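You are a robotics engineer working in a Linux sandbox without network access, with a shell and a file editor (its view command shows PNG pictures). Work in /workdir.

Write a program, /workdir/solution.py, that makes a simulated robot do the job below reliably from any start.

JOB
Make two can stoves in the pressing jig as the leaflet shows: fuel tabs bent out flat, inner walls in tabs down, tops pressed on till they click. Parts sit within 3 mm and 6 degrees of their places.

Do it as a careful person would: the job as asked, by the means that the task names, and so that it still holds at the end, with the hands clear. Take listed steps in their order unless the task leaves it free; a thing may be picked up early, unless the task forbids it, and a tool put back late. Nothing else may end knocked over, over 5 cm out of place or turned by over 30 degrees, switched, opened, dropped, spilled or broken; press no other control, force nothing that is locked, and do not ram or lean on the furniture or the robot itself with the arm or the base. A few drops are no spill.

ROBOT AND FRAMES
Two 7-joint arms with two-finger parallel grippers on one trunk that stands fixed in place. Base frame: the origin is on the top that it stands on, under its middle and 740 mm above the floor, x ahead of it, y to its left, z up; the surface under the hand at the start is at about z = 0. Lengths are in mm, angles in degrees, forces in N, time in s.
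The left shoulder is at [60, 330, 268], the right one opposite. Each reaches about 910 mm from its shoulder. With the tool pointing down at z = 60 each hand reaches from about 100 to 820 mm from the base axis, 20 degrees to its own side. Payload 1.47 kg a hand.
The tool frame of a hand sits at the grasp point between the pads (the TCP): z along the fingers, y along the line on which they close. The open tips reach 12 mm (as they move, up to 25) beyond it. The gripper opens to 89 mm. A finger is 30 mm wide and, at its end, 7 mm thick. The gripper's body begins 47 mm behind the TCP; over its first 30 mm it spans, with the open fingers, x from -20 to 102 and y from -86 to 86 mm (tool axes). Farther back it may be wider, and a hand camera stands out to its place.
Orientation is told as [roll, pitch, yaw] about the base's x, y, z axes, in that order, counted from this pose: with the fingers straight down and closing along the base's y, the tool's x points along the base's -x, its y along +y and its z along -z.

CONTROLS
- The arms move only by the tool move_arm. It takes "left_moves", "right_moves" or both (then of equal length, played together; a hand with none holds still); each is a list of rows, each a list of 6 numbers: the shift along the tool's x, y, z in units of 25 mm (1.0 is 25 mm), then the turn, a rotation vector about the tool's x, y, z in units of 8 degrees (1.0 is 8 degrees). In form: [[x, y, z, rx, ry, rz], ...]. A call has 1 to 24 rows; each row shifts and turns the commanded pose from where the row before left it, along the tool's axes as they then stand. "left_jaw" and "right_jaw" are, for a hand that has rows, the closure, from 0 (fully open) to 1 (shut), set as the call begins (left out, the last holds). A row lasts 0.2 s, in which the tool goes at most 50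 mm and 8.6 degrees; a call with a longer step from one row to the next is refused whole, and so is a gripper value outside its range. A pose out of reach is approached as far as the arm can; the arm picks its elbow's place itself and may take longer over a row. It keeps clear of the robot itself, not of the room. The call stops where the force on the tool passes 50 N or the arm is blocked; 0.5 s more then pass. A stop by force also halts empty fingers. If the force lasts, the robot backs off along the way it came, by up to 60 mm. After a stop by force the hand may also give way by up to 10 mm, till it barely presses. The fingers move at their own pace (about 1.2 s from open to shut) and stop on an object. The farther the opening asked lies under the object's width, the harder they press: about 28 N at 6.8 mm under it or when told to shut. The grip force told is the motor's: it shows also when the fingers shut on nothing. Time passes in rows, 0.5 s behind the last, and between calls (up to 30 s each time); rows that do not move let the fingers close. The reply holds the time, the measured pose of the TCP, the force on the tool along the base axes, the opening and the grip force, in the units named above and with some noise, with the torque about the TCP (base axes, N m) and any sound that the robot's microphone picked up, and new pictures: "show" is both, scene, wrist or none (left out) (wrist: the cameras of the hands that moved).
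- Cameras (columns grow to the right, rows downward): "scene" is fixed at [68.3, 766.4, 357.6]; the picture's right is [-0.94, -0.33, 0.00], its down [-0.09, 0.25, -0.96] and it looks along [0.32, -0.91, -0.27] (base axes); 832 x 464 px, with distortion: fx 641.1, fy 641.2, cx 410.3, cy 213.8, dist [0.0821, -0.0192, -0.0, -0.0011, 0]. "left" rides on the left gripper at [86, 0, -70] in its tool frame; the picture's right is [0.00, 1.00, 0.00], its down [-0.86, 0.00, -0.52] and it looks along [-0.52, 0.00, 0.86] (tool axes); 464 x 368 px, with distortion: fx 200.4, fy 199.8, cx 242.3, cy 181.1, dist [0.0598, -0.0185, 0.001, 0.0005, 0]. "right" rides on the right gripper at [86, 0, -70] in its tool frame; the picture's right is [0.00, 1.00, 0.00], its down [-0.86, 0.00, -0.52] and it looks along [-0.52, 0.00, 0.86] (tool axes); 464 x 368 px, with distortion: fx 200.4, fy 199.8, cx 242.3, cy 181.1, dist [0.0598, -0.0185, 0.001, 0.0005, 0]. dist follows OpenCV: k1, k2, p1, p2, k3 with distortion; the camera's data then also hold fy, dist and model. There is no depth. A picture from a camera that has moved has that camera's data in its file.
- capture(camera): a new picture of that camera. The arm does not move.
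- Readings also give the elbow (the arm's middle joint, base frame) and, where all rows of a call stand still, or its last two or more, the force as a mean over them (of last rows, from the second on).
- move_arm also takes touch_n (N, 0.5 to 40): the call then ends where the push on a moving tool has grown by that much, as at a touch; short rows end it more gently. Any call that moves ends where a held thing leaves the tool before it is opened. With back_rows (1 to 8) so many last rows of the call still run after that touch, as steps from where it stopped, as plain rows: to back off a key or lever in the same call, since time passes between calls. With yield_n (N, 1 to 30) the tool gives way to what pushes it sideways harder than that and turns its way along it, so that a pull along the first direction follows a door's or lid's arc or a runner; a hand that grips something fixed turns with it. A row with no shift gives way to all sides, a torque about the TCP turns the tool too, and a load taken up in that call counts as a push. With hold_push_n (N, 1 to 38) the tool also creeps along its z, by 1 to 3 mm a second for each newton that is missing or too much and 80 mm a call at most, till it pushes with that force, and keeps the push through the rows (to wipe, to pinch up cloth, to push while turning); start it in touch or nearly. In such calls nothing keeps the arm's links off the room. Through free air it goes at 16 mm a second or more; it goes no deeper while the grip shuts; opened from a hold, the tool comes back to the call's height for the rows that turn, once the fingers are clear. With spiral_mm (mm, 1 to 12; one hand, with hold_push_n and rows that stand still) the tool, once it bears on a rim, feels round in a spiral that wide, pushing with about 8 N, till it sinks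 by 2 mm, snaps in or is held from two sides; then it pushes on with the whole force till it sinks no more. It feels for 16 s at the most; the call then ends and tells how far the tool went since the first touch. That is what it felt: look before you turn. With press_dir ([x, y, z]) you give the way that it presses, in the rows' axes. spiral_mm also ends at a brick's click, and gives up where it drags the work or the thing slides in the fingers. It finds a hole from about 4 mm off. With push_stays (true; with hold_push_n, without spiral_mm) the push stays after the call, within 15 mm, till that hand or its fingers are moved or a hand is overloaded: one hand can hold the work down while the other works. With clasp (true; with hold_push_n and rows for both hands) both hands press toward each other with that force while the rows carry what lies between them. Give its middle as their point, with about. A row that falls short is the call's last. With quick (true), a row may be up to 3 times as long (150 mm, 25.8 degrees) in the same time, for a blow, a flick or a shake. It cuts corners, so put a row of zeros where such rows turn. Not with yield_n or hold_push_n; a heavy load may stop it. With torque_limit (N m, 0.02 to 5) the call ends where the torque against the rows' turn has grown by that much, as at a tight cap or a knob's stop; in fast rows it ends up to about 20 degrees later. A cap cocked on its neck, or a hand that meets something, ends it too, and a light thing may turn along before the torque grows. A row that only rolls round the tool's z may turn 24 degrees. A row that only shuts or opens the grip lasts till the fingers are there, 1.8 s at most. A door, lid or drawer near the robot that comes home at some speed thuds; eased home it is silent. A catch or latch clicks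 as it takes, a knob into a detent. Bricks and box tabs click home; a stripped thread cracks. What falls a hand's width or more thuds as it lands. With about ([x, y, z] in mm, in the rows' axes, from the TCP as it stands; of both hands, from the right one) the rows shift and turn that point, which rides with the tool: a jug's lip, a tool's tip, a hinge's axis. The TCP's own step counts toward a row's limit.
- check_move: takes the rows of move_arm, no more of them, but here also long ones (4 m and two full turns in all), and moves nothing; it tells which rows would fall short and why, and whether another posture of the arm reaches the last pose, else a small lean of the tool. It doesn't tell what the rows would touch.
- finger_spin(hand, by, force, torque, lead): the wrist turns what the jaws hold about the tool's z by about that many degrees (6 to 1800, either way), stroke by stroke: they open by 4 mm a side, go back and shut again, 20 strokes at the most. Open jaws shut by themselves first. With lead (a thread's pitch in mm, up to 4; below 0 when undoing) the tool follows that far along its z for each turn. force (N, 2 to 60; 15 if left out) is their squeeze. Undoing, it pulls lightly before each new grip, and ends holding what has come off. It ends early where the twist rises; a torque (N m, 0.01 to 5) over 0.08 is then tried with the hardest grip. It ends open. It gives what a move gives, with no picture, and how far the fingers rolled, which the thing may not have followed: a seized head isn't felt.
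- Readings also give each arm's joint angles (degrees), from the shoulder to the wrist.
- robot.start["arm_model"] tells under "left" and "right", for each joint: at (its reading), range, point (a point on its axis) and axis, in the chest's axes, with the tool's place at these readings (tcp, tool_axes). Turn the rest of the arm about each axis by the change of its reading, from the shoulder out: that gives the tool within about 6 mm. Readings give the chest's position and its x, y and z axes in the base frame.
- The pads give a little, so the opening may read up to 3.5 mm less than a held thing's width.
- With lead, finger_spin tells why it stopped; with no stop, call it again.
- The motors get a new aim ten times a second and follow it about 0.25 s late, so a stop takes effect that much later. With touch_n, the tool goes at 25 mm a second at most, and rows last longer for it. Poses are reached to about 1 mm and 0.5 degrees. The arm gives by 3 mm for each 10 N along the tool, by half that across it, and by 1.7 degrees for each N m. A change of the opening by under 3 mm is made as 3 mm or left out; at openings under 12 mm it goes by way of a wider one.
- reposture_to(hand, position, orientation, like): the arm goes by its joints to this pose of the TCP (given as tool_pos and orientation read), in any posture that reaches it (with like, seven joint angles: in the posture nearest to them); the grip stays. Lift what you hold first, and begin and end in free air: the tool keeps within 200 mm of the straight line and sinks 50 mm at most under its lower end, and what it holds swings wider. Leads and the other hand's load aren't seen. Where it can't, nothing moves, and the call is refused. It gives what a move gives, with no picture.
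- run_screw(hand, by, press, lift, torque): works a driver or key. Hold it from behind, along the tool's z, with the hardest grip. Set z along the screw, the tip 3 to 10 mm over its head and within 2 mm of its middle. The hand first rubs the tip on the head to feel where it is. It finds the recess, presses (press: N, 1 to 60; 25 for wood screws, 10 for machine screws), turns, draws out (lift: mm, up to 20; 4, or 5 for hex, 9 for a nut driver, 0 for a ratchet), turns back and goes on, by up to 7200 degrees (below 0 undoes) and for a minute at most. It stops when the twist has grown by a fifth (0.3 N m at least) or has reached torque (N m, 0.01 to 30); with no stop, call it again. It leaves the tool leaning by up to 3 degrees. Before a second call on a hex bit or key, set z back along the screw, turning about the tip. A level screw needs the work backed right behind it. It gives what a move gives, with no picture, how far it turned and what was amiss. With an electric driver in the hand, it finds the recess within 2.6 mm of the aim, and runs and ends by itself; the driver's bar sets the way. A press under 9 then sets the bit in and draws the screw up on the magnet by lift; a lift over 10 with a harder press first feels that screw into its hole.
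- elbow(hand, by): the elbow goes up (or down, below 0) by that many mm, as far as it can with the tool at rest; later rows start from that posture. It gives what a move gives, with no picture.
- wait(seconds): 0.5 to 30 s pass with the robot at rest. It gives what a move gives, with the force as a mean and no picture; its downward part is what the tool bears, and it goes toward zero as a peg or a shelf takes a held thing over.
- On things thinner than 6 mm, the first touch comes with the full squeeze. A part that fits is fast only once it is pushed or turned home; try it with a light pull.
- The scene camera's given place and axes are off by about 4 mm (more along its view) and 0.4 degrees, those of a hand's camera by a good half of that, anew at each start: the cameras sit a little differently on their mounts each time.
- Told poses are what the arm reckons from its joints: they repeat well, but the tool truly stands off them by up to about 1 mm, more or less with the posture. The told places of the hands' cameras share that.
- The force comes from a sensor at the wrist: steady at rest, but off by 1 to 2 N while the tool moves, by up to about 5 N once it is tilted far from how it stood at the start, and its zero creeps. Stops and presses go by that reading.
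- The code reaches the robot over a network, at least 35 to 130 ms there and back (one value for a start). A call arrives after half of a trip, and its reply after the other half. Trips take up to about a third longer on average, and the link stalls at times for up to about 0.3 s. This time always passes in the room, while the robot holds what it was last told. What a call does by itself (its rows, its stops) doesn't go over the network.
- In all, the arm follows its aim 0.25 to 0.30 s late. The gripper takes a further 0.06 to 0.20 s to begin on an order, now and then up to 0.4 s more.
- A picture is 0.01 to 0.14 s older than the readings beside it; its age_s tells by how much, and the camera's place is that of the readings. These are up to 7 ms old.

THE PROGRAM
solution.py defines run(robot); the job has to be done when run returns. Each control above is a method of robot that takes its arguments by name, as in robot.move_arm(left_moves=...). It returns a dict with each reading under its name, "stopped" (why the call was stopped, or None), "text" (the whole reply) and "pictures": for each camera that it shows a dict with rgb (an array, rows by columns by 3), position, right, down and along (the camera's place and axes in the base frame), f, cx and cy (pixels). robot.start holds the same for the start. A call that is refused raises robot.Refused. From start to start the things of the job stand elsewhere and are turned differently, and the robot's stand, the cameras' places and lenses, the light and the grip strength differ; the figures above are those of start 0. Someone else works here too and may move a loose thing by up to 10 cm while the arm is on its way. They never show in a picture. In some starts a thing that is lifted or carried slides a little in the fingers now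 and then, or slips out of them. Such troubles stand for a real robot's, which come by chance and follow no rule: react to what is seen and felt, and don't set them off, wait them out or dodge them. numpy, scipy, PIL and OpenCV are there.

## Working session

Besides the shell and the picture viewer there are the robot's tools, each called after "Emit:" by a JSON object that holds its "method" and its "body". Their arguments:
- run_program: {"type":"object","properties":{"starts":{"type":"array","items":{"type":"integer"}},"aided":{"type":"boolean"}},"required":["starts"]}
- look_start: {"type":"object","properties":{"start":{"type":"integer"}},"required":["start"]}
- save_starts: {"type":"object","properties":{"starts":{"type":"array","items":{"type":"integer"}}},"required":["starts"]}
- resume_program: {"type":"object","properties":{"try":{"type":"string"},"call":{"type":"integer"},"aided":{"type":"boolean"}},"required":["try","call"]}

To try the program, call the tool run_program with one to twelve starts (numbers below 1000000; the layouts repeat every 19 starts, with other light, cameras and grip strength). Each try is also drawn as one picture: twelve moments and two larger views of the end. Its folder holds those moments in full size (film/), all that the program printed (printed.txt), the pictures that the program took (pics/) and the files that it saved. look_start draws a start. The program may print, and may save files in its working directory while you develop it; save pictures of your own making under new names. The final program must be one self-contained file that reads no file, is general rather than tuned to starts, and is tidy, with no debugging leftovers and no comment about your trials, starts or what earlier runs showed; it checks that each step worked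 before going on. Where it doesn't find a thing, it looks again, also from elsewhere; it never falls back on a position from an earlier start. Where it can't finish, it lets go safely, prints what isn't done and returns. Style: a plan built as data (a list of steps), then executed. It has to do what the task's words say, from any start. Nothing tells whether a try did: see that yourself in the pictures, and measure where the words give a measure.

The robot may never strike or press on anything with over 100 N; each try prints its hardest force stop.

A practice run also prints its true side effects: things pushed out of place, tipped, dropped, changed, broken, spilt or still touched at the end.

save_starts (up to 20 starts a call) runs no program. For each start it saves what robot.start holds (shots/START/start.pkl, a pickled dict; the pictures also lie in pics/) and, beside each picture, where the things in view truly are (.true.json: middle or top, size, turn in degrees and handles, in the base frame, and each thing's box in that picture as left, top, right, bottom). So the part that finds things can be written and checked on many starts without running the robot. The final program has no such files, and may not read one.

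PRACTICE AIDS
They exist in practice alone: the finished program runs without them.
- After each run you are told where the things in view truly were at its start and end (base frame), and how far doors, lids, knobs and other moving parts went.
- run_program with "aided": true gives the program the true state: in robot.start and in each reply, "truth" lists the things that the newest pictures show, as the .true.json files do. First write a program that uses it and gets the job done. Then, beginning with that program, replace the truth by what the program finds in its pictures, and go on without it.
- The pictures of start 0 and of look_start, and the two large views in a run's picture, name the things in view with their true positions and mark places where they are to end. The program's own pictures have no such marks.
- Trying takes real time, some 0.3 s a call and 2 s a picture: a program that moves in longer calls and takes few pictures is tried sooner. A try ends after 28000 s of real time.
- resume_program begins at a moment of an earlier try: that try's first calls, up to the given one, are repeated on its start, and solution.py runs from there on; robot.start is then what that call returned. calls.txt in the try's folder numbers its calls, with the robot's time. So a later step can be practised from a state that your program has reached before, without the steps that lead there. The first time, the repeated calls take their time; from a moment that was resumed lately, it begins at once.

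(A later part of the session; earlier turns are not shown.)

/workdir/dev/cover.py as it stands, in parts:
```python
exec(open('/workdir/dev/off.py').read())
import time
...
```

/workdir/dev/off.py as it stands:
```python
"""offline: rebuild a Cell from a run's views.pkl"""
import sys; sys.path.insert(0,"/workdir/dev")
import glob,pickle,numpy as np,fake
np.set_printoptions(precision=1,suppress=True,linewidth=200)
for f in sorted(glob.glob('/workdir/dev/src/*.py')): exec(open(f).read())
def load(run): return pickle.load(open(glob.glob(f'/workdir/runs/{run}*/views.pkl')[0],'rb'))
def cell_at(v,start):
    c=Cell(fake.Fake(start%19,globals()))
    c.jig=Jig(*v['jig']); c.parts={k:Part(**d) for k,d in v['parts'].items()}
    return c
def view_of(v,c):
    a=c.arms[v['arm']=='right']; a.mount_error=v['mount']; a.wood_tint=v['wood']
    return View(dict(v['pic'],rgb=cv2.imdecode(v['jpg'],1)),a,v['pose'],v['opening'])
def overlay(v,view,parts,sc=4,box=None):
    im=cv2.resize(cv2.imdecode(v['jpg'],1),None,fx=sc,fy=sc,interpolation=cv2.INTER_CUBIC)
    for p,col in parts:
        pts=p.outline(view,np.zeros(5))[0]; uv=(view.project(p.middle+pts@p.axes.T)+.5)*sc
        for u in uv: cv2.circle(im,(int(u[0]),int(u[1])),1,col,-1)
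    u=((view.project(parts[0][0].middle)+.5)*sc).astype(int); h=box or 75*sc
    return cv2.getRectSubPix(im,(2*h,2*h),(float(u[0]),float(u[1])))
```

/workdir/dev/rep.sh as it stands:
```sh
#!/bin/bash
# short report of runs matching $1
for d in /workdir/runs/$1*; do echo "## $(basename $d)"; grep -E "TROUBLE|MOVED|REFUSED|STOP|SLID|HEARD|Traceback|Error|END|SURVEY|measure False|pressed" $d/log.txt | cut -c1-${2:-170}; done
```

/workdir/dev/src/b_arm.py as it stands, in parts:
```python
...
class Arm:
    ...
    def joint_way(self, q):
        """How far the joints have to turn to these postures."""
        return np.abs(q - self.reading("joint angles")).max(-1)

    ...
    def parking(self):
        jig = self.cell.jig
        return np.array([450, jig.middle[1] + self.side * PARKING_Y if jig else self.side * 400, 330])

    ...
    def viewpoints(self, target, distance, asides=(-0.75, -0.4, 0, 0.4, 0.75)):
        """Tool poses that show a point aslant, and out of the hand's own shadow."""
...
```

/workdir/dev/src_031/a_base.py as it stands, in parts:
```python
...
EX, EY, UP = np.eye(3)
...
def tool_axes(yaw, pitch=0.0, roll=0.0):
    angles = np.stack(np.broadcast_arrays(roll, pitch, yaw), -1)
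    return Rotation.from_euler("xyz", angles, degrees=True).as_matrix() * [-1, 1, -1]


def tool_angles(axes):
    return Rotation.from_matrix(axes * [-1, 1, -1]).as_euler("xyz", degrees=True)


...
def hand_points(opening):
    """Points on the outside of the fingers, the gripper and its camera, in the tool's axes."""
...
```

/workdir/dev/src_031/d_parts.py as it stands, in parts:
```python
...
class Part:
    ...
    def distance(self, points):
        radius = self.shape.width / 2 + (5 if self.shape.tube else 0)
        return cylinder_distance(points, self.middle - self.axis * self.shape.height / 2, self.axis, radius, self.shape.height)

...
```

```bash
cd /workdir/dev; ./rep.sh 032 190 | grep -v -E "REFUSED|SURVEY|pressed|HEARD snap|END" | head -120
```

```text
## 032_start10
## 032_start11
[351] SLID [-2.  -0.  -3.1] 8.1deg green wall at [ 393.6 -307.4   55.5] tilt 172.1 | err [ 0.6  0.6 -0.5] true tilt 179 az err -1 tabs [25.0, 25.0, 25.0]
[749] SLID [ 4.2  0.  -3.2] 0.0deg yellow wall at [410.2 -51.2  92.2] tilt 152.0 | err [ 0.2  2.8 -0.8] true tilt 152 az err 1 tabs [25.0, 25.0, 25.0]
[906] SLID [ 4.5 -0.  -4.8] 0.0deg yellow wall at [387.2 162.   57.3] tilt 179.9 | err [ -6.8 217.   -0.7] true tilt 178 az err 2 tabs [89.3, 88.6, 25.0]
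[940] SLID [1.4 0.  1.2] 0.0deg yellow wall at [404.7 -51.1  88.5] tilt 152.3 | err [-0.3  2.9 -0.5] true tilt 152 az err 1 tabs [89.3, 88.6, 25.0]
[1008] SLID [-1.7  0.  -2.2] 0.0deg yellow wall at [386.6 155.5  54.3] tilt 179.8 | err [-1.4  2.5 -0.7] true tilt 179 az err -0 tabs [89.3, 88.6, 92.8]
[1187] SLID [ 2.4  0.  -4.9] 0.0deg green top at [324.6  13.1 118.3] tilt 0.3 | err [ 2.6  2.1 -0.7] true tilt 1
[1296] STOP move_arm stopped in row 5 (right hand): the force on the tool changed by as much as was asked; the commanded pose now lies on the row's line, as far along as the tool got [88.5, 
[1297] TROUBLE the fingers met something on their way to the yellow top
## 032_start12
[251] SLID [-1.6  0.  -0.7] 0.0deg yellow bottom at [336.2 -18.5  92.1] tilt 0.1 | err [1.2 0.5 0.1] true tilt 0
[320] SLID [2.6 0.  3.4] 0.0deg green wall at [ 398.7 -166.7   48.4] tilt 179.9 | err [ 0.7 -1.7  1.4] true tilt 177 az err 0 tabs [25.0, 25.0, 25.0]
[466] SLID [ 1.2  0.  -4.7] 0.0deg green wall at [ 396.3 -162.5   57.1] tilt 180.0 | err [0.3 1.5 0.1] true tilt 180 az err -1 tabs [92.2, 25.0, 25.0]
[592] SLID [ 2.8  0.  -4.1] 0.0deg green wall at [414.5  41.7  92.9] tilt 152.1 | err [ 0.5 -0.3 -0.1] true tilt 152 az err -2 tabs [92.1, 25.0, 88.6]
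[856] SLID [-1.5  0.  -2. ] 0.0deg yellow wall at [409.7  42.3  91.3] tilt 152.0 | err [ 0.7 -0.7  1.3] true tilt 152 az err -3 tabs [25.0, 25.0, 87.9]
[955] SLID [ 1.   0.  -4.8] 0.0deg yellow wall at [409.7  44.6  94.4] tilt 152.0 | err [ 0.7 -1.4  0.4] true tilt 152 az err 9 tabs [25.0, 87.5, 87.9]
[1299] TROUBLE a tab of the yellow wall does not go flat
[1338] TROUBLE the jig is no longer where it was
[1441] SLID [ 3.8  0.  -4.1] 0.0deg yellow wall at [390.5  43.5  93.7] tilt 152.0 | err [0.5 0.5 0.7] true tilt 152 az err 5 tabs [86.8, 87.5, 87.9]
[1615] SLID [ 1.3 -0.  -4.1] 0.0deg yellow wall at [305.8 -17.3 112.3] tilt 179.9 | err [-0.2  0.7  4.3] true tilt 180 az err -2 tabs [88.3, 87.5, 87.9]
## 032_start13
[130] MOVED yellow can bottom since 129 [358.0, 88.0, 23.0] [366.0, 99.0, 23.0] tilt 0
[131] MOVED yellow can bottom since 130 [366.0, 99.0, 23.0] [406.0, 153.0, 23.0] tilt 0
[140] STOP move_arm stopped in row 2 (right hand): the force on the tool changed by as much as was asked; the commanded pose now lies on the row's line, as far along as the tool got [88.8, 8
## 032_start14
[242] STOP move_arm stopped in row 2 (right hand): the force on the tool changed by as much as was asked; the commanded pose now lies on the row's line, as far along as the tool got [88.9, 8
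## 032_start15
[89] MOVED green can top since 88 [353.0, 334.0, 23.0] [319.0, 355.0, 19.0] tilt 2
[90] MOVED green can top since 89 [319.0, 355.0, 19.0] [275.0, 371.0, 18.0] tilt 0
[150] STOP move_arm stopped in row 2 (right hand): the force on the tool changed by as much as was asked; the commanded pose now lies on the row's line, as far along as the tool got [88.8, 8
[821] TROUBLE the yellow wall is no longer where it was
## 032_start16
[106] MOVED yellow can top since 105 [335.0, -455.0, 27.0] [327.0, -402.0, 27.0] tilt 0
[112] MOVED yellow can top since 111 [327.0, -402.0, 27.0] [326.0, -408.0, 27.0] tilt 0
[112] STOP move_arm stopped in row 3 (right hand): the force on the tool changed by as much as was asked; the commanded pose now lies on the row's line, as far along as the tool got [88.7, 8
[180] MOVED stove leaflet since 179 [603.0, -102.0, 133.0] [612.0, -102.0, 133.0] tilt 0
[180] STOP move_arm stopped in row 4 (right hand): the force on the tool changed by as much as was asked; the commanded pose now lies on the row's line, as far along as the tool got [88.7, 8
[1277] measure False yellow top at [ 334.8 -454.3   26.4] tilt 0.0 | err [ 10.8 -43.3  -0.6] true tilt 0
## 032_start17
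[426] MOVED green can top since 425 [335.0, 245.0, 27.0] [333.0, 219.0, 27.0] tilt 0
[427] MOVED green can top since 426 [333.0, 219.0, 27.0] [330.0, 159.0, 27.0] tilt 0
[427] STOP move_arm stopped in row 2 (left hand): the force on the tool changed by as much as was asked; the commanded pose now lies on the row's line, as far along as the tool got [88.7, 66
[446] STOP move_arm stopped in row 4 (left hand): the force on the tool passed its limit at 50 N (the readings are from after the stop); the commanded pose is now the measured one [56.8, 66.
[447] TROUBLE the fingers met something on their way to the green wall
[469] STOP move_arm stopped in row 4 (right hand): the force on the tool changed by as much as was asked; the commanded pose now lies on the row's line, as far along as the tool got [88.7, 5
[470] TROUBLE the fingers met something on their way to the green wall
[475] STOP move_arm stopped in row 2 (right hand): the force on the tool changed by as much as was asked; the commanded pose now lies on the row's line, as far along as the tool got [88.7, 8
[495] STOP move_arm stopped in row 4 (left hand): the force on the tool changed by as much as was asked; the commanded pose now lies on the row's line, as far along as the tool got [56.8, 88
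[496] TROUBLE the fingers met something on their way to the green wall
[518] STOP move_arm stopped in row 4 (right hand): the force on the tool changed by as much as was asked; the commanded pose now lies on the row's line, as far along as the tool got [88.7, 5
[519] TROUBLE the fingers met something on their way to the green wall
[524] STOP move_arm stopped in row 2 (right hand): the force on the tool changed by as much as was asked; the commanded pose now lies on the row's line, as far along as the tool got [88.4, 8
[544] STOP move_arm stopped in row 4 (left hand): the force on the tool changed by as much as was asked; the commanded pose now lies on the row's line, as far along as the tool got [56.8, 88
[545] TROUBLE the fingers met something on their way to the green wall
[567] STOP move_arm stopped in row 4 (right hand): the force on the tool changed by as much as was asked; the commanded pose now lies on the row's line, as far along as the tool got [88.4, 5
[568] TROUBLE the fingers met something on their way to the green wall
## 032_start18
[99] MOVED green can bottom since 98 [433.0, -143.0, 23.0] [437.0, -92.0, 23.0] tilt 0
[340] STOP move_arm stopped in row 3 (right hand): the force on the tool passed its limit at 50 N (the readings are from after the stop); the commanded pose is now the measured one [88.7, 0.
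[1170] SLID [1.4 0.  1.3] 0.0deg yellow wall at [320.2 -20.9 107. ] tilt 179.8 | err [-0.8  0.1 -1. ] true tilt 180 az err -2 tabs [89.3, 92.4, 91.9]
## 032_start2
[690] SLID [1.6 0.  0.5] 0.0deg yellow wall at [291.6 125.   51.9] tilt 179.9 | err [ 0.6  0.  -0.1] true tilt 180 az err 1 tabs [25.0, 25.0, 25.0]
## 032_start7
[195] TROUBLE the jig is no longer where it was
[281] MOVED green can bottom since 280 [395.0, -264.0, 23.0] [336.0, -244.0, 23.0] tilt 0
[286] TROUBLE the green bottom is no longer where it was
[298] measure False green bottom at [ 395.1 -264.2   23. ] tilt 0.0 | err [ 59.1 -20.2  -0. ] true tilt 0
[585] SLID [ 2.7  0.  -4. ] 0.0deg green wall at [ 392.7 -267.1   56.2] tilt 179.9 | err [-0.3 -0.1  0.2] true tilt 178 az err -1 tabs [25.0, 88.3, 25.0]
[869] SLID [ 2.3  0.  -3.3] 0.0deg yellow wall at [411.3 -57.1  93. ] tilt 152.0 | err [-0.7  0.9 -1. ] true tilt 152 az err -3 tabs [25.0, 25.0, 25.0]
[1187] SLID [ 2.6 -0.  -3.2] 0.0deg green wall at [322.2  12.  111.2] tilt 179.9 | err [-0.8  0.   0.2] true tilt 178 az err -4 tabs [92.4, 88.3, 87.7]
[1312] SLID [-1.5 -0.  -2.6] 0.0deg green top at [320.4  11.  115.6] tilt 0.2 | err [-0.6  0.  -2.4] true tilt 0
## 032_start9
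[324] SLID [ 0.4 -0.  -5.8] 8.4deg green wall at [396.2 145.7  57.9] tilt 171.4 | err [ 0.2  1.7 -0.1] true tilt 180 az err 0 tabs [25.0, 25.0, 25.0]
[355] SLID [-2.   0.  -2.2] 0.0deg green wall at [415.4 -52.8  91.7] tilt 152.2 | err [0.4 0.2 0.7] true tilt 152 az err -1 tabs [25.0, 25.0, 25.0]
[676] SLID [-3.3 -0.  -3.6] 0.0deg yellow wall at [399.8 279.1  55.4] tilt 179.7 | err [208.8 541.1  28.4] true tilt 0 az err 8 tabs [25.0, 25.0, 25.0]
[908] SLID [ 4.7  0.  -1.3] 0.0deg yellow wall at [407.3 -49.5  91.2] tilt 151.9 | err [0.3 0.5 0.2] true tilt 152 az err 11 tabs [25.0, 87.9, 88.1]
[1076] SLID [-2.1  0.  -2.2] 0.0deg yellow wall at [ 323.2 -117.7  110.6] tilt 179.8 | err [0.2 0.3 0.6] true tilt 179 az err 3 tabs [86.3, 87.9, 88.1]
```

```bash
cd /workdir/dev && grep -v nudge /workdir/runs/032_start7/log.txt | tail -28 | cut -c1-200; grep -h -E "HEARD|pressed" /workdir/runs/032_start*/log.txt | awk '{print $2,$3}' | sort | uniq -c | sort -rn | head -30
```

```text
[1344]   refit 3 found 0.84 green top at [322.5  11.1  57.4] tilt 0.2 | err [ 0.5  0.1 -0.6] true tilt 0
[1344] measure True green top at [322.5  11.1  57.4] tilt 0.2 | err [ 0.5  0.1 -0.6] true tilt 0
[1344] ===== press the green top till it clicks 1910.7
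[1362] HEARD snap
[1366] pressed 13.5
[1378] jig True 3 left shift [0.3 0.1] err [0.7 0.8] yaw 0.59 
[1378]   refit 3 found 0.89 green top at [322.2  11.7  56.6] tilt 0.7 | err [ 0.2  0.7 -0.4] true tilt 0
[1378] measure True green top at [322.2  11.7  56.6] tilt 0.7 | err [ 0.2  0.7 -0.4] true tilt 0
[1378] ===== put the yellow top on 1957.2
[1393]   refit 3 found 0.84 yellow top at [ 334.2 -355.    26.6] tilt 0.3 | err [-0.8 -0.  -0.4] true tilt 0
[1393] measure True yellow top at [ 334.2 -355.    26.6] tilt 0.0 | err [-0.8 -0.  -0.4] true tilt 0
[1397]   refit 1 found 0.88 yellow top at [ 334.1 -355.1   26.6] tilt 0.2 | err [-0.9 -0.1 -0.4] true tilt 0
[1402] hold right yellow top 56.8 rpy [ -0.  -0. -30.] [ 0.8 -0.  17.5] [  -1.3  -13.9   -4.6  167.9   -2.2   26.  -153.9]
[1407] pic with yellow top at [ 323.1 -118.7  112.6] tilt 0.1 | err [0.1 0.3 0.6] true tilt 0
[1407]   refit 1 found 0.91 yellow top at [ 323.9 -119.6  111.5] tilt 0.2 | err [ 0.9 -0.6 -0.5] true tilt 0
[1407] jig True 1 right shift [-0.6 -1. ] err [ 0.2 -0.3] yaw 0.46 
[1410] held over [ 322.9 -120.3   93. ] last seen [323.0, -120.0, 93.0]
[1411] held over [ 322.8 -120.6   77.8] last seen [323.0, -121.0, 78.0]
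[1439] jig True 3 right shift [-0.1  0.2] err [ 0.1 -0. ] yaw 0.62 
[1439]   refit 3 found 0.90 yellow top at [ 322.9 -120.8   58. ] tilt 0.6 | err [-0.1 -0.8 -0. ] true tilt 0
[1439] measure True yellow top at [ 322.9 -120.8   58. ] tilt 0.6 | err [-0.1 -0.8 -0. ] true tilt 0
[1439] ===== press the yellow top till it clicks 2042.3
[1460] HEARD snap
[1465] pressed 14.6
[1477] jig True 3 right shift [ 0.2 -0.1] err [-0.7 -0.2] yaw 0.49 
[1477]   refit 3 found 0.90 yellow top at [ 322.1 -121.1   56.4] tilt 0.3 | err [ 0.1 -0.1 -0.6] true tilt 0
[1477] measure True yellow top at [ 322.1 -121.1   56.4] tilt 0.3 | err [ 0.1 -0.1 -0.6] true tilt 0
[1478] END 53.641208246 2564.4486498832703
     22 HEARD snap
      2 pressed 14.9
      1 pressed 6.9
      1 pressed 6.2
      1 pressed 5.7
      1 pressed 5.6
      1 pressed 5.4
      1 pressed 25.5
      1 pressed 23.5
      1 pressed 22.3
      1 pressed 21.3
      1 pressed 20.3
      1 pressed 20.1
      1 pressed 19.8
      1 pressed 19.6
      1 pressed 19.1
      1 pressed 18.9
      1 pressed 18.5
      1 pressed 16.9
      1 pressed 16.5
      1 pressed 15.8
      1 pressed 14.6
      1 pressed 14.5
      1 pressed 14.1
      1 pressed 13.7
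      1 pressed 13.5
      1 pressed 12.2
```

```bash
cd /workdir/runs && head -3 032_start16/calls.txt | cut -c1-400; for s in "13 140" "14 242" "15 150" "16 112" "16 180" "17 427" "17 446" "17 475" "18 340"; do set -- $s; echo "## $s"; grep -E "^ *($(($2-2))|$(($2-1))|$2|$(($2+1)))\b" 032_start$1/calls.txt | cut -c1-260; done
```

```text
1 2.4 s reposture_to
2 4.4 s reposture_to
3 5.6 s move_arm
## 13 140
138 211.5 s reposture_to
139 212.5 s move_arm
140 214.5 s move_arm
141 215.6 s move_arm
## 14 242
240 343.3 s reposture_to
241 346.0 s reposture_to
242 348.4 s move_arm
243 349.2 s move_arm
## 15 150
148 220.2 s reposture_to
149 221.3 s move_arm
150 223.2 s move_arm
151 224.3 s move_arm
## 16 112
110 150.8 s reposture_to
111 151.8 s move_arm
112 154.0 s move_arm
113 155.4 s move_arm
## 16 180
178 254.6 s reposture_to
179 256.2 s reposture_to
180 259.0 s move_arm
181 260.0 s move_arm
## 17 427
425 638.7 s reposture_to
426 639.7 s move_arm
427 641.6 s move_arm
428 642.5 s move_arm
## 17 446
444 663.6 s capture
445 665.0 s move_arm
446 667.3 s move_arm
447 668.3 s move_arm
## 17 475
473 706.9 s reposture_to
474 707.8 s move_arm
475 709.7 s move_arm
476 710.6 s move_arm
## 18 340
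338 513.6 s move_arm
339 514.9 s move_arm
340 516.0 s move_arm
341 517.8 s move_arm
```

View /workdir/runs/032_start7/film.png

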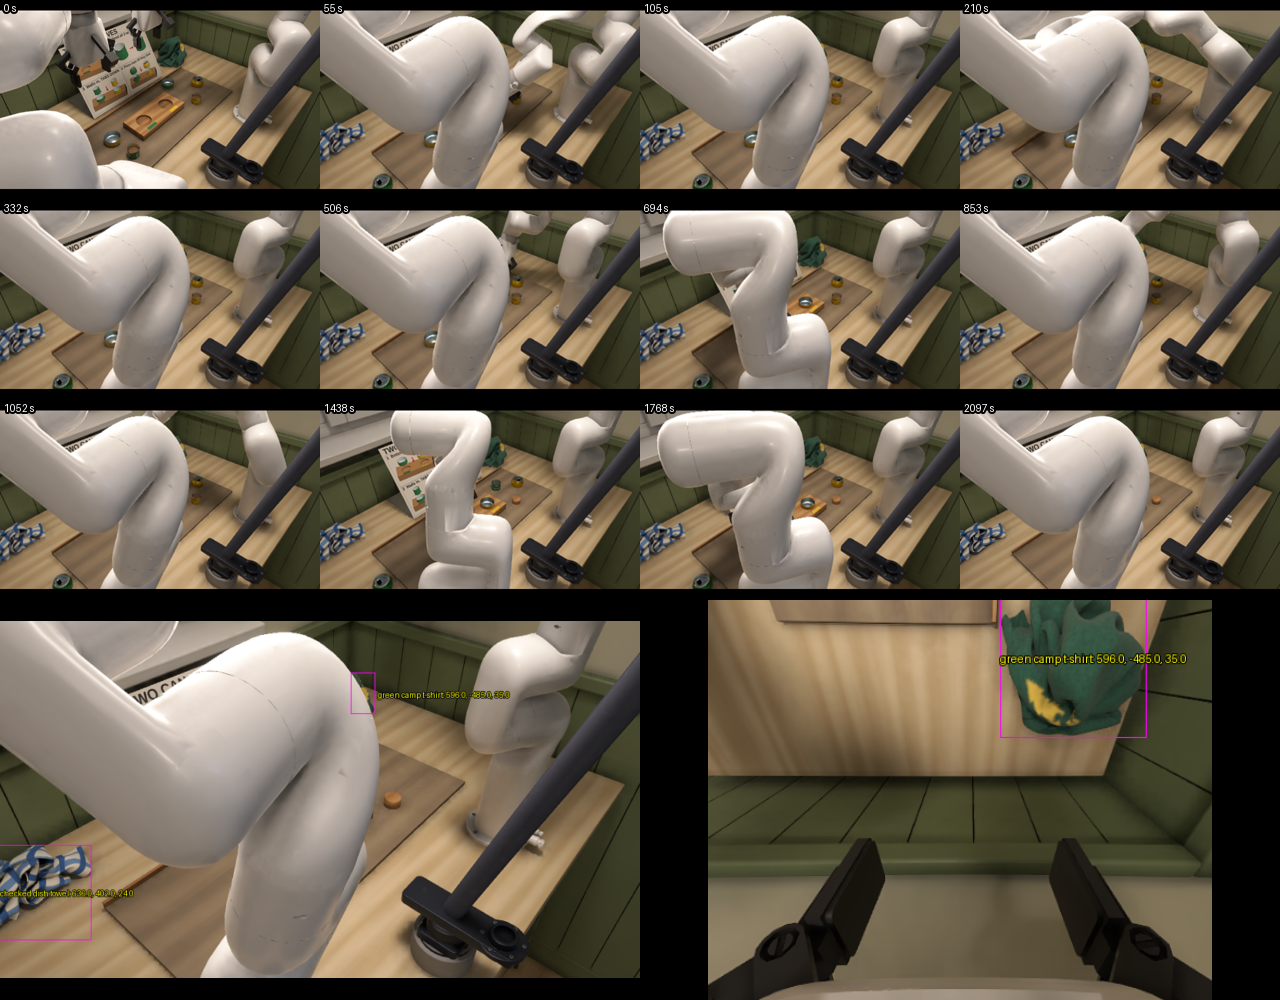

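```bash
cd /workdir/runs && ctx(){ echo "#### $1 @ $2"; awk -v a=$(($2-$3)) -v b=$(($2+$4)) '{n=substr($1,2,length($1)-2)+0} n>=a&&n<=b' 032_start$1/log.txt | cut -c1-${5:-210}; }; ctx 13 140 12 12; ctx 14 242 6 12; ctx 15 150 6 10;  ctx 16 112 3 10; ctx 16 180 8 10; ctx 18 340 18 6; ctx 17 446 30 3 330
```

```text
#### 13 @ 140
[130] MOVED yellow can bottom since 129 [358.0, 88.0, 23.0] [366.0, 99.0, 23.0] tilt 0
[131] MOVED yellow can bottom since 130 [366.0, 99.0, 23.0] [406.0, 153.0, 23.0] tilt 0
[140] STOP move_arm stopped in row 2 (right hand): the force on the tool changed by as much as was asked; the commanded pose now lies on the row's line, as far along as the tool got [88.8, 89.3]
[145] recognise [360.  88.  26.] None
#### 14 @ 242
[242] STOP move_arm stopped in row 2 (right hand): the force on the tool changed by as much as was asked; the commanded pose now lies on the row's line, as far along as the tool got [88.9, 88.9]
[246]   refit 3 found 0.72 yellow bottom at [445.4 -30.7  22.2] tilt 1.2 | err [ 0.4 -0.7 -0.8] true tilt 0
[246] measure True yellow bottom at [445.4 -30.8  22.2] tilt 0.0 | err [ 0.4 -0.8 -0.8] true tilt 0
[250]   refit 1 found 0.72 yellow bottom at [445.4 -30.7  22.3] tilt 0.1 | err [ 0.4 -0.7 -0.7] true tilt 0
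[253] hold right yellow bottom 59.3 rpy [-0.  0. -0.] [ 0.2  0.  21.7] [  35.7   20.2    2.2  124.3   -1.4   35.6 -141.1]
#### 15 @ 150
[150] STOP move_arm stopped in row 2 (right hand): the force on the tool changed by as much as was asked; the commanded pose now lies on the row's line, as far along as the tool got [88.8, 88.8]
[159] recognise [152.  96.  26.] None
#### 16 @ 112
[112] MOVED yellow can top since 111 [327.0, -402.0, 27.0] [326.0, -408.0, 27.0] tilt 0
[112] STOP move_arm stopped in row 3 (right hand): the force on the tool changed by as much as was asked; the commanded pose now lies on the row's line, as far along as the tool got [88.7, 88.7]
#### 16 @ 180
[180] MOVED stove leaflet since 179 [603.0, -102.0, 133.0] [612.0, -102.0, 133.0] tilt 0
[180] STOP move_arm stopped in row 4 (right hand): the force on the tool changed by as much as was asked; the commanded pose now lies on the row's line, as far along as the tool got [88.7, 88.7]
[185]   refit 3 found 0.84 green bottom at [ 446.2 -288.5   22.5] tilt 0.5 | err [ 0.2  0.5 -0.5] true tilt 0
[185] measure True green bottom at [ 446.1 -288.5   22.4] tilt 0.0 | err [ 0.1  0.5 -0.6] true tilt 0
[189]   refit 1 found 0.92 green bottom at [ 446.4 -288.7   22.5] tilt 0.0 | err [ 0.4  0.3 -0.5] true tilt 0
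#### 18 @ 340
[327] jig True 3 left shift [-0.2 -0.2] err [-0.4  0.1] yaw -0.19 
[327]   refit 3 found 0.69 yellow bottom at [333.7 -19.7  43.3] tilt 3.2 | err [-0.3  0.3 -0.7] true tilt 3
[327] measure True yellow bottom at [333.7 -19.7  43.3] tilt 3.2 | err [-0.3  0.3 -0.7] true tilt 3
[336]    nudge [ 0.  0. -1.] at [334.  -20.6  66.6] F [ 0.  -0.1  0.2] M [ 80. -20.  20.] None
[337]    nudge [ 0. -0. -1.] at [333.6 -20.4  65.7] F [-0.1 -0.1  0.3] M [ 30. -30.  20.] None
[338]    nudge [-0. -0. -1.] at [334.  -20.5  64.8] F [-0.2 -0.1  1. ] M [ 10. -20.  10.] None
[339]    nudge [-0. -0. -1.] at [334.  -20.4  64.8] F [-0.6 -0.6  3. ] M [10. 20. 10.] None
[340] STOP move_arm stopped in row 3 (right hand): the force on the tool passed its limit at 50 N (the readings are from after the stop); the commanded pose is now the measured one [88.7, 0.0]
[340]    nudge [-0.1 -0.1 -1. ] at [333.9 -20.6  63.5] F [-0.2 -1.9  6.9] M [ 70. -40.  20.] None
[341]    nudge [4.5 0.  0. ] at [338.4 -20.5  63.5] F [-0.3 -0.4  0.9] M [50. 20. 20.] None
[342] pressed 6.9
#### 17 @ 446
[416]    nudge [ 0.   0.  -1.5] at [394.1 155.1  52.1] F [ 0.1  0.2 -0. ] M [-60. 150.   0.] [394.3 155.   31.3]
[417]    nudge [ 0.   0.  -1.5] at [394.  155.   49.7] F [ 0.1  0.1 -0.1] M [-70. 100. -10.] [394.2 154.9  28.9]
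[418]    nudge [ 0.   0.  -1.5] at [394.  155.   49.1] F [ 0.   0.1 -0. ] M [-50. 100. -10.] [394.2 154.9  28.3]
[419]    nudge [ 0.   0.  -1.5] at [394.4 154.9  48.3] F [-0.3  0.1  1.6] M [-30. 150.   0.] [394.6 154.8  27.5]
[420]    nudge [-0.   0.  -1.5] at [394.5 155.   48.3] F [-0.9 -1.1  4.4] M [-20. 190.   0.] [394.7 154.9  27.5]
[426] MOVED green can top since 425 [335.0, 245.0, 27.0] [333.0, 219.0, 27.0] tilt 0
[427] MOVED green can top since 426 [333.0, 219.0, 27.0] [330.0, 159.0, 27.0] tilt 0
[427] STOP move_arm stopped in row 2 (left hand): the force on the tool changed by as much as was asked; the commanded pose now lies on the row's line, as far along as the tool got [88.7, 66.4]
[440]   refit 3 found 0.70 green wall at [394.  156.1  27.2] tilt 179.5 | err [0.  1.1 0.2] true tilt 180 az err -1 tabs [25.0, 25.0, 25.0]
[440] measure True green wall at [394.  156.1  27.2] tilt 180.0 | err [0.  1.1 0.2] true tilt 180 az err -1 tabs [25.0, 25.0, 25.0]
[440] ===== bend tab 1 of the green wall flat 659.6
[444]   refit 1 found 0.82 green wall at [394.4 155.4  27.3] tilt 179.9 | err [0.4 0.4 0.3] true tilt 180 az err -1 tabs [25.0, 25.0, 25.0]
[446] STOP move_arm stopped in row 4 (left hand): the force on the tool passed its limit at 50 N (the readings are from after the stop); the commanded pose is now the measured one [56.8, 66.4]
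[447] TROUBLE the fingers met something on their way to the green wall
[448] ===== bend tab 1 of the green wall flat 669.0
```

```bash
cd /workdir/dev && python3 - <<'E'
import json
for n in (16,14):
  for t in json.load(open(f'/workdir/shots/{n}/pics/000_scene.true.json'))['things']:
    if 'leaflet' in t['name']: print(t)
E
cat > /tmp/t4.py <<'E'
exec(open('/workdir/dev/off.py').read())
for run,n,target in (('032_start16',180,('green','bottom')),('032_start14',242,('yellow','bottom')),('032_start15',150,(152,96,26.)),('032_start13',140,(360,88,26.))):
    V=load(run); st=int(run.split('start')[1]); v=[v for v in V if v['n']>n][0]; c=cell_at(v,st)
    print('##',run,[(w['n'],w['arm']) for w in V if abs(w['n']-n)<12], c.jig.middle, list(c.parts))
    tg=c.parts[target].middle+8*UP if isinstance(target[0],str) else np.array(target)
    a=c.arms[1]; c.readings=c.robot.put('left',c.arms[0].parking(),tool_axes(90))
    prev=[w for w in V if w['n']<n][-1]
    c.readings=c.robot.put('right',*(prev['pose'] if prev['arm']=='right' else (a.parking(),tool_axes(-90))))
    o=a.viewpoints(tg,135); apart=np.full(len(o.p),55.)
    for w in V:
        if n-14<w['n']<n and w['arm']=='right' and np.linalg.norm(o.p-w['pose'][0],axis=1).min()<3:
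            b=np.argmin(np.linalg.norm(o.p-w['pose'][0],axis=1)); apart=np.minimum(apart,np.degrees(np.arccos(np.clip(o.toward@o.toward[b],-1,1)))); print('had',w['n'])
    sc=o.worth+apart-a.joint_way(o.q)/25
    for b in np.argsort(-sc)[:3]:
        pts=o.p[b]+hand_points(89)@o.R[b].T; d=c.distance(pts,a); i=d.argmin()
        print(round(sc[b],1),o.p[b],tool_angles(o.R[b]),o.q[b],'room',d.min().round(1),'at',pts[i],'tool',hand_points(89)[i],'low',pts[:,2].min().round())
    print({k:t['centre'] for k,t in v['truth'].items() if 'centre' in t and 'tab' not in k})
E
python3 /tmp/t4.py
```

```text
{'name': 'stove leaflet', 'centre': [603.0, -102.0, 133.0], 'size': [420.0, 193.0, 265.0], 'yaw': -90.0, 'tilt': 0, 'foot_top_z': [0.0, 265.0], 'box': [152, -27, 425, 276]}
{'name': 'stove leaflet', 'centre': [608.0, -61.0, 133.0], 'size': [420.0, 193.0, 265.0], 'yaw': -88.0, 'tilt': 0, 'foot_top_z': [0.0, 265.0], 'box': [319, -5, 514, 144]}
## 032_start16 [(172, 'right'), (176, 'right'), (185, 'right'), (189, 'right')] [ 335.4 -155.1    0. ] [('green', 'top'), ('yellow', 'top'), ('green', 'bottom'), ('yellow', 'bottom'), ('yellow', 'wall'), ('green', 'wall')]
had 172
had 176
79.5 [ 509.9 -188.4   72.4] [ 0. 20.  0.] [  15.1   22.6    0.   104.5    5.4   72.4 -167.4] room 14.8 at [ 575.7 -230.4  130.4] tool [-42. -42. -77.] low 56.0
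79.5 [ 420.3 -172.6   72.4] [  0.  20. 160.] [ 27.3 -10.5   0.  152.9 -32.8  27.7  75.2] room 17.1 at [ 393.  -218.5   55.9] tool [-15.   52.5  12.1] low 56.0
78.7 [ 461.5 -170.8   72.4] [  0.  20. 140.] [ 27.7  -0.8   0.  140.7 -32.   36.7  93. ] room 24.4 at [ 425.2 -198.4   55.9] tool [-15.   44.5  12.1] low 56.0
{'green can bottom': [446.0, -289.0, 23.0], 'green inner wall': [227.0, 47.0, 27.0], 'yellow can bottom': [440.0, -157.0, 23.0], 'yellow inner wall': [193.0, -338.0, 27.0], 'green can top': [315.0, 214.0, 27.0], 'yellow can top': [324.0, -411.0, 27.0], 'stove leaflet': [612.0, -102.0, 133.0], 'green camp t-shirt': [596.0, -585.0, 35.0], 'pressing jig': [335.0, -155.0, 24.0], 'stove making board': [335.0, -155.0, 15.0], 'checked dish towel': [636.0, 302.0, 24.0]}
## 032_start14 [(234, 'right'), (238, 'right'), (246, 'right'), (250, 'right')] [335.4 -55.8   0. ] [('green', 'wall'), ('green', 'top'), ('yellow', 'top'), ('green', 'bottom'), ('yellow', 'bottom'), ('yellow', 'wall')]
had 234
had 238
82.0 [509.2  69.1  72.7] [ 0. 20.  0.] [  36.9   46.2    0.    66.9   12.    83.3 -146.2] room 15.9 at [575.   27.1 130.7] tool [-42. -42. -77.] low 56.0
80.6 [419.6  84.9  72.7] [  0.  20. 160.] [ 55.   19.7   0.  113.1 -27.7  45.3  94.4] room 17.3 at [392.3  38.9  56.2] tool [-15.   52.5  12.1] low 56.0
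80.1 [460.7  86.7  72.7] [  0.  20. 140.] [ 52.8  28.2   0.   99.  -24.2  56.3 107. ] room 27.2 at [481.7 127.2  56.2] tool [-15.  -44.5  12.1] low 56.0
{'green can bottom': [335.0, 10.0, 43.0], 'green inner wall': [165.0, 152.0, 23.0], 'yellow can bottom': [445.0, -30.0, 23.0], 'yellow inner wall': [205.0, -247.0, 27.0], 'green can top': [349.0, 230.0, 27.0], 'yellow can top': [335.0, -355.0, 27.0], 'green camp t-shirt': [596.0, -485.0, 35.0], 'stove leaflet': [611.0, -61.0, 133.0], 'pressing jig': [335.0, -55.0, 24.0], 'stove making board': [335.0, -55.0, 15.0], 'checked dish towel': [636.0, 402.0, 24.0], 'cooker leaflet': [528.0, 855.0, 243.0]}
## 032_start15 [(141, 'right'), (146, 'right'), (154, 'right'), (159, 'right')] [335.2 -53.2   0. ] [('yellow', 'top'), ('green', 'bottom'), ('yellow', 'bottom')]
had 146
89.4 [237.8 149.3  39.8] [ -0.  20. -20.] [  62.4   17.8    0.   114.4   25.    53.3 -113.7] room 14.3 at [231.9 104.1  23.3] tool [-15.  -44.5  12.1] low 23.0
89.0 [214.4 175.4  39.8] [ 0. 20.  0.] [  66.    24.2    0.   103.9   20.7   61.9 -125.5] room 14.3 at [224.4 130.9  23.3] tool [-15.  -44.5  12.1] low 23.0
88.1 [183.5 192.   39.8] [-0. 20. 20.] [  70.5   29.     0.    95.7   16.4   69.1 -137.2] room 14.3 at [208.1 153.6  23.3] tool [-15.  -44.5  12.1] low 23.0
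{'green can bottom': [358.0, -234.0, 23.0], 'green inner wall': [203.0, 121.0, 27.0], 'yellow can bottom': [340.0, 142.0, 23.0], 'yellow inner wall': [222.0, -242.0, 27.0], 'green can top': [275.0, 371.0, 18.0], 'yellow can top': [335.0, -355.0, 27.0], 'green camp t-shirt': [596.0, -485.0, 35.0], 'checked dish towel': [636.0, 402.0, 24.0], 'pressing jig': [335.0, -55.0, 24.0], 'stove leaflet': [604.0, -82.0, 133.0], 'stove making board': [335.0, -55.0, 15.0]}
## 032_start13 [(132, 'right'), (136, 'right'), (145, 'right'), (150, 'right')] [ 335.2 -104.7    0. ] [('green', 'top'), ('yellow', 'top'), ('green', 'bottom')]
had 132
had 136
71.0 [270.9 135.7  39.8] [ -0.  20. 100.] [ 69.9  28.1   0.   96.3 -10.3  73.3 154.4] room 14.3 at [313.  153.2  23.3] tool [-15.  -44.5  12.1] low 23.0
68.7 [270.3  20.6  83.2] [  0.   5. -80.] [ 57.8  -3.4   0.  142.7   5.6  37.2 -46.5] room 30.8 at [316.6  14.7  69.8] tool [-15.   44.5  12.1] low 70.0
66.0 [298.8  -6.   83.2] [  0.   5. -60.] [ 51.8  -3.5   0.  142.2   7.3  39.7 -73.7] room 30.8 at [344.2   4.2  69.8] tool [-15.   44.5  12.1] low 70.0
{'green can bottom': [436.0, -218.0, 23.0], 'green inner wall': [227.0, 100.0, 27.0], 'yellow can bottom': [406.0, 153.0, 23.0], 'yellow inner wall': [265.0, -295.0, 27.0], 'green can top': [362.0, 285.0, 23.0], 'yellow can top': [335.0, -405.0, 27.0], 'green camp t-shirt': [596.0, -535.0, 35.0], 'stove leaflet': [610.0, -74.0, 133.0], 'checked dish towel': [636.0, 352.0, 24.0], 'pressing jig': [335.0, -105.0, 24.0], 'stove making board': [335.0, -105.0, 15.0], 'cooker leaflet': [528.0, 805.0, 243.0]}
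```

```bash
cd /workdir/dev && cat > /tmp/t5.py <<'E'
import json,cv2,numpy as np
ims=[]
for n,cy in((14,-61),(16,-102)):
    j=json.load(open(f'/workdir/shots/{n}/pics/000_scene.json')); im=cv2.imread(f'/workdir/shots/{n}/pics/000_scene.png')
    t=[t for t in json.load(open(f'/workdir/shots/{n}/pics/000_scene.true.json'))['things'] if t['name']=='stove leaflet'][0]
    A=np.array([j['right'],j['down'],j['along']]); cx=t['centre'][0]
    def pr(p):
        l=A@(np.array(p)-j['position']); x,y=l[:2]/l[2]; r=x*x+y*y; b=1+j['dist'][0]*r+j['dist'][1]*r*r
        return (int(j['cx']+j['f']*x*b),int(j['cy']+j['f']*y*b))
    for s in(-210,210):
        cv2.line(im,pr((cx-96.5,cy+s,0)),pr((cx+96.5,cy+s,265)),(0,0,255),1)
        cv2.line(im,pr((cx+96.5,cy+s,0)),pr((cx+96.5,cy+s,265)),(255,0,0),1)
    ims.append(im)
cv2.imwrite('/tmp/leaf.png',np.vstack(ims))
E
python3 /tmp/t5.py
```

```text
(no output)
```

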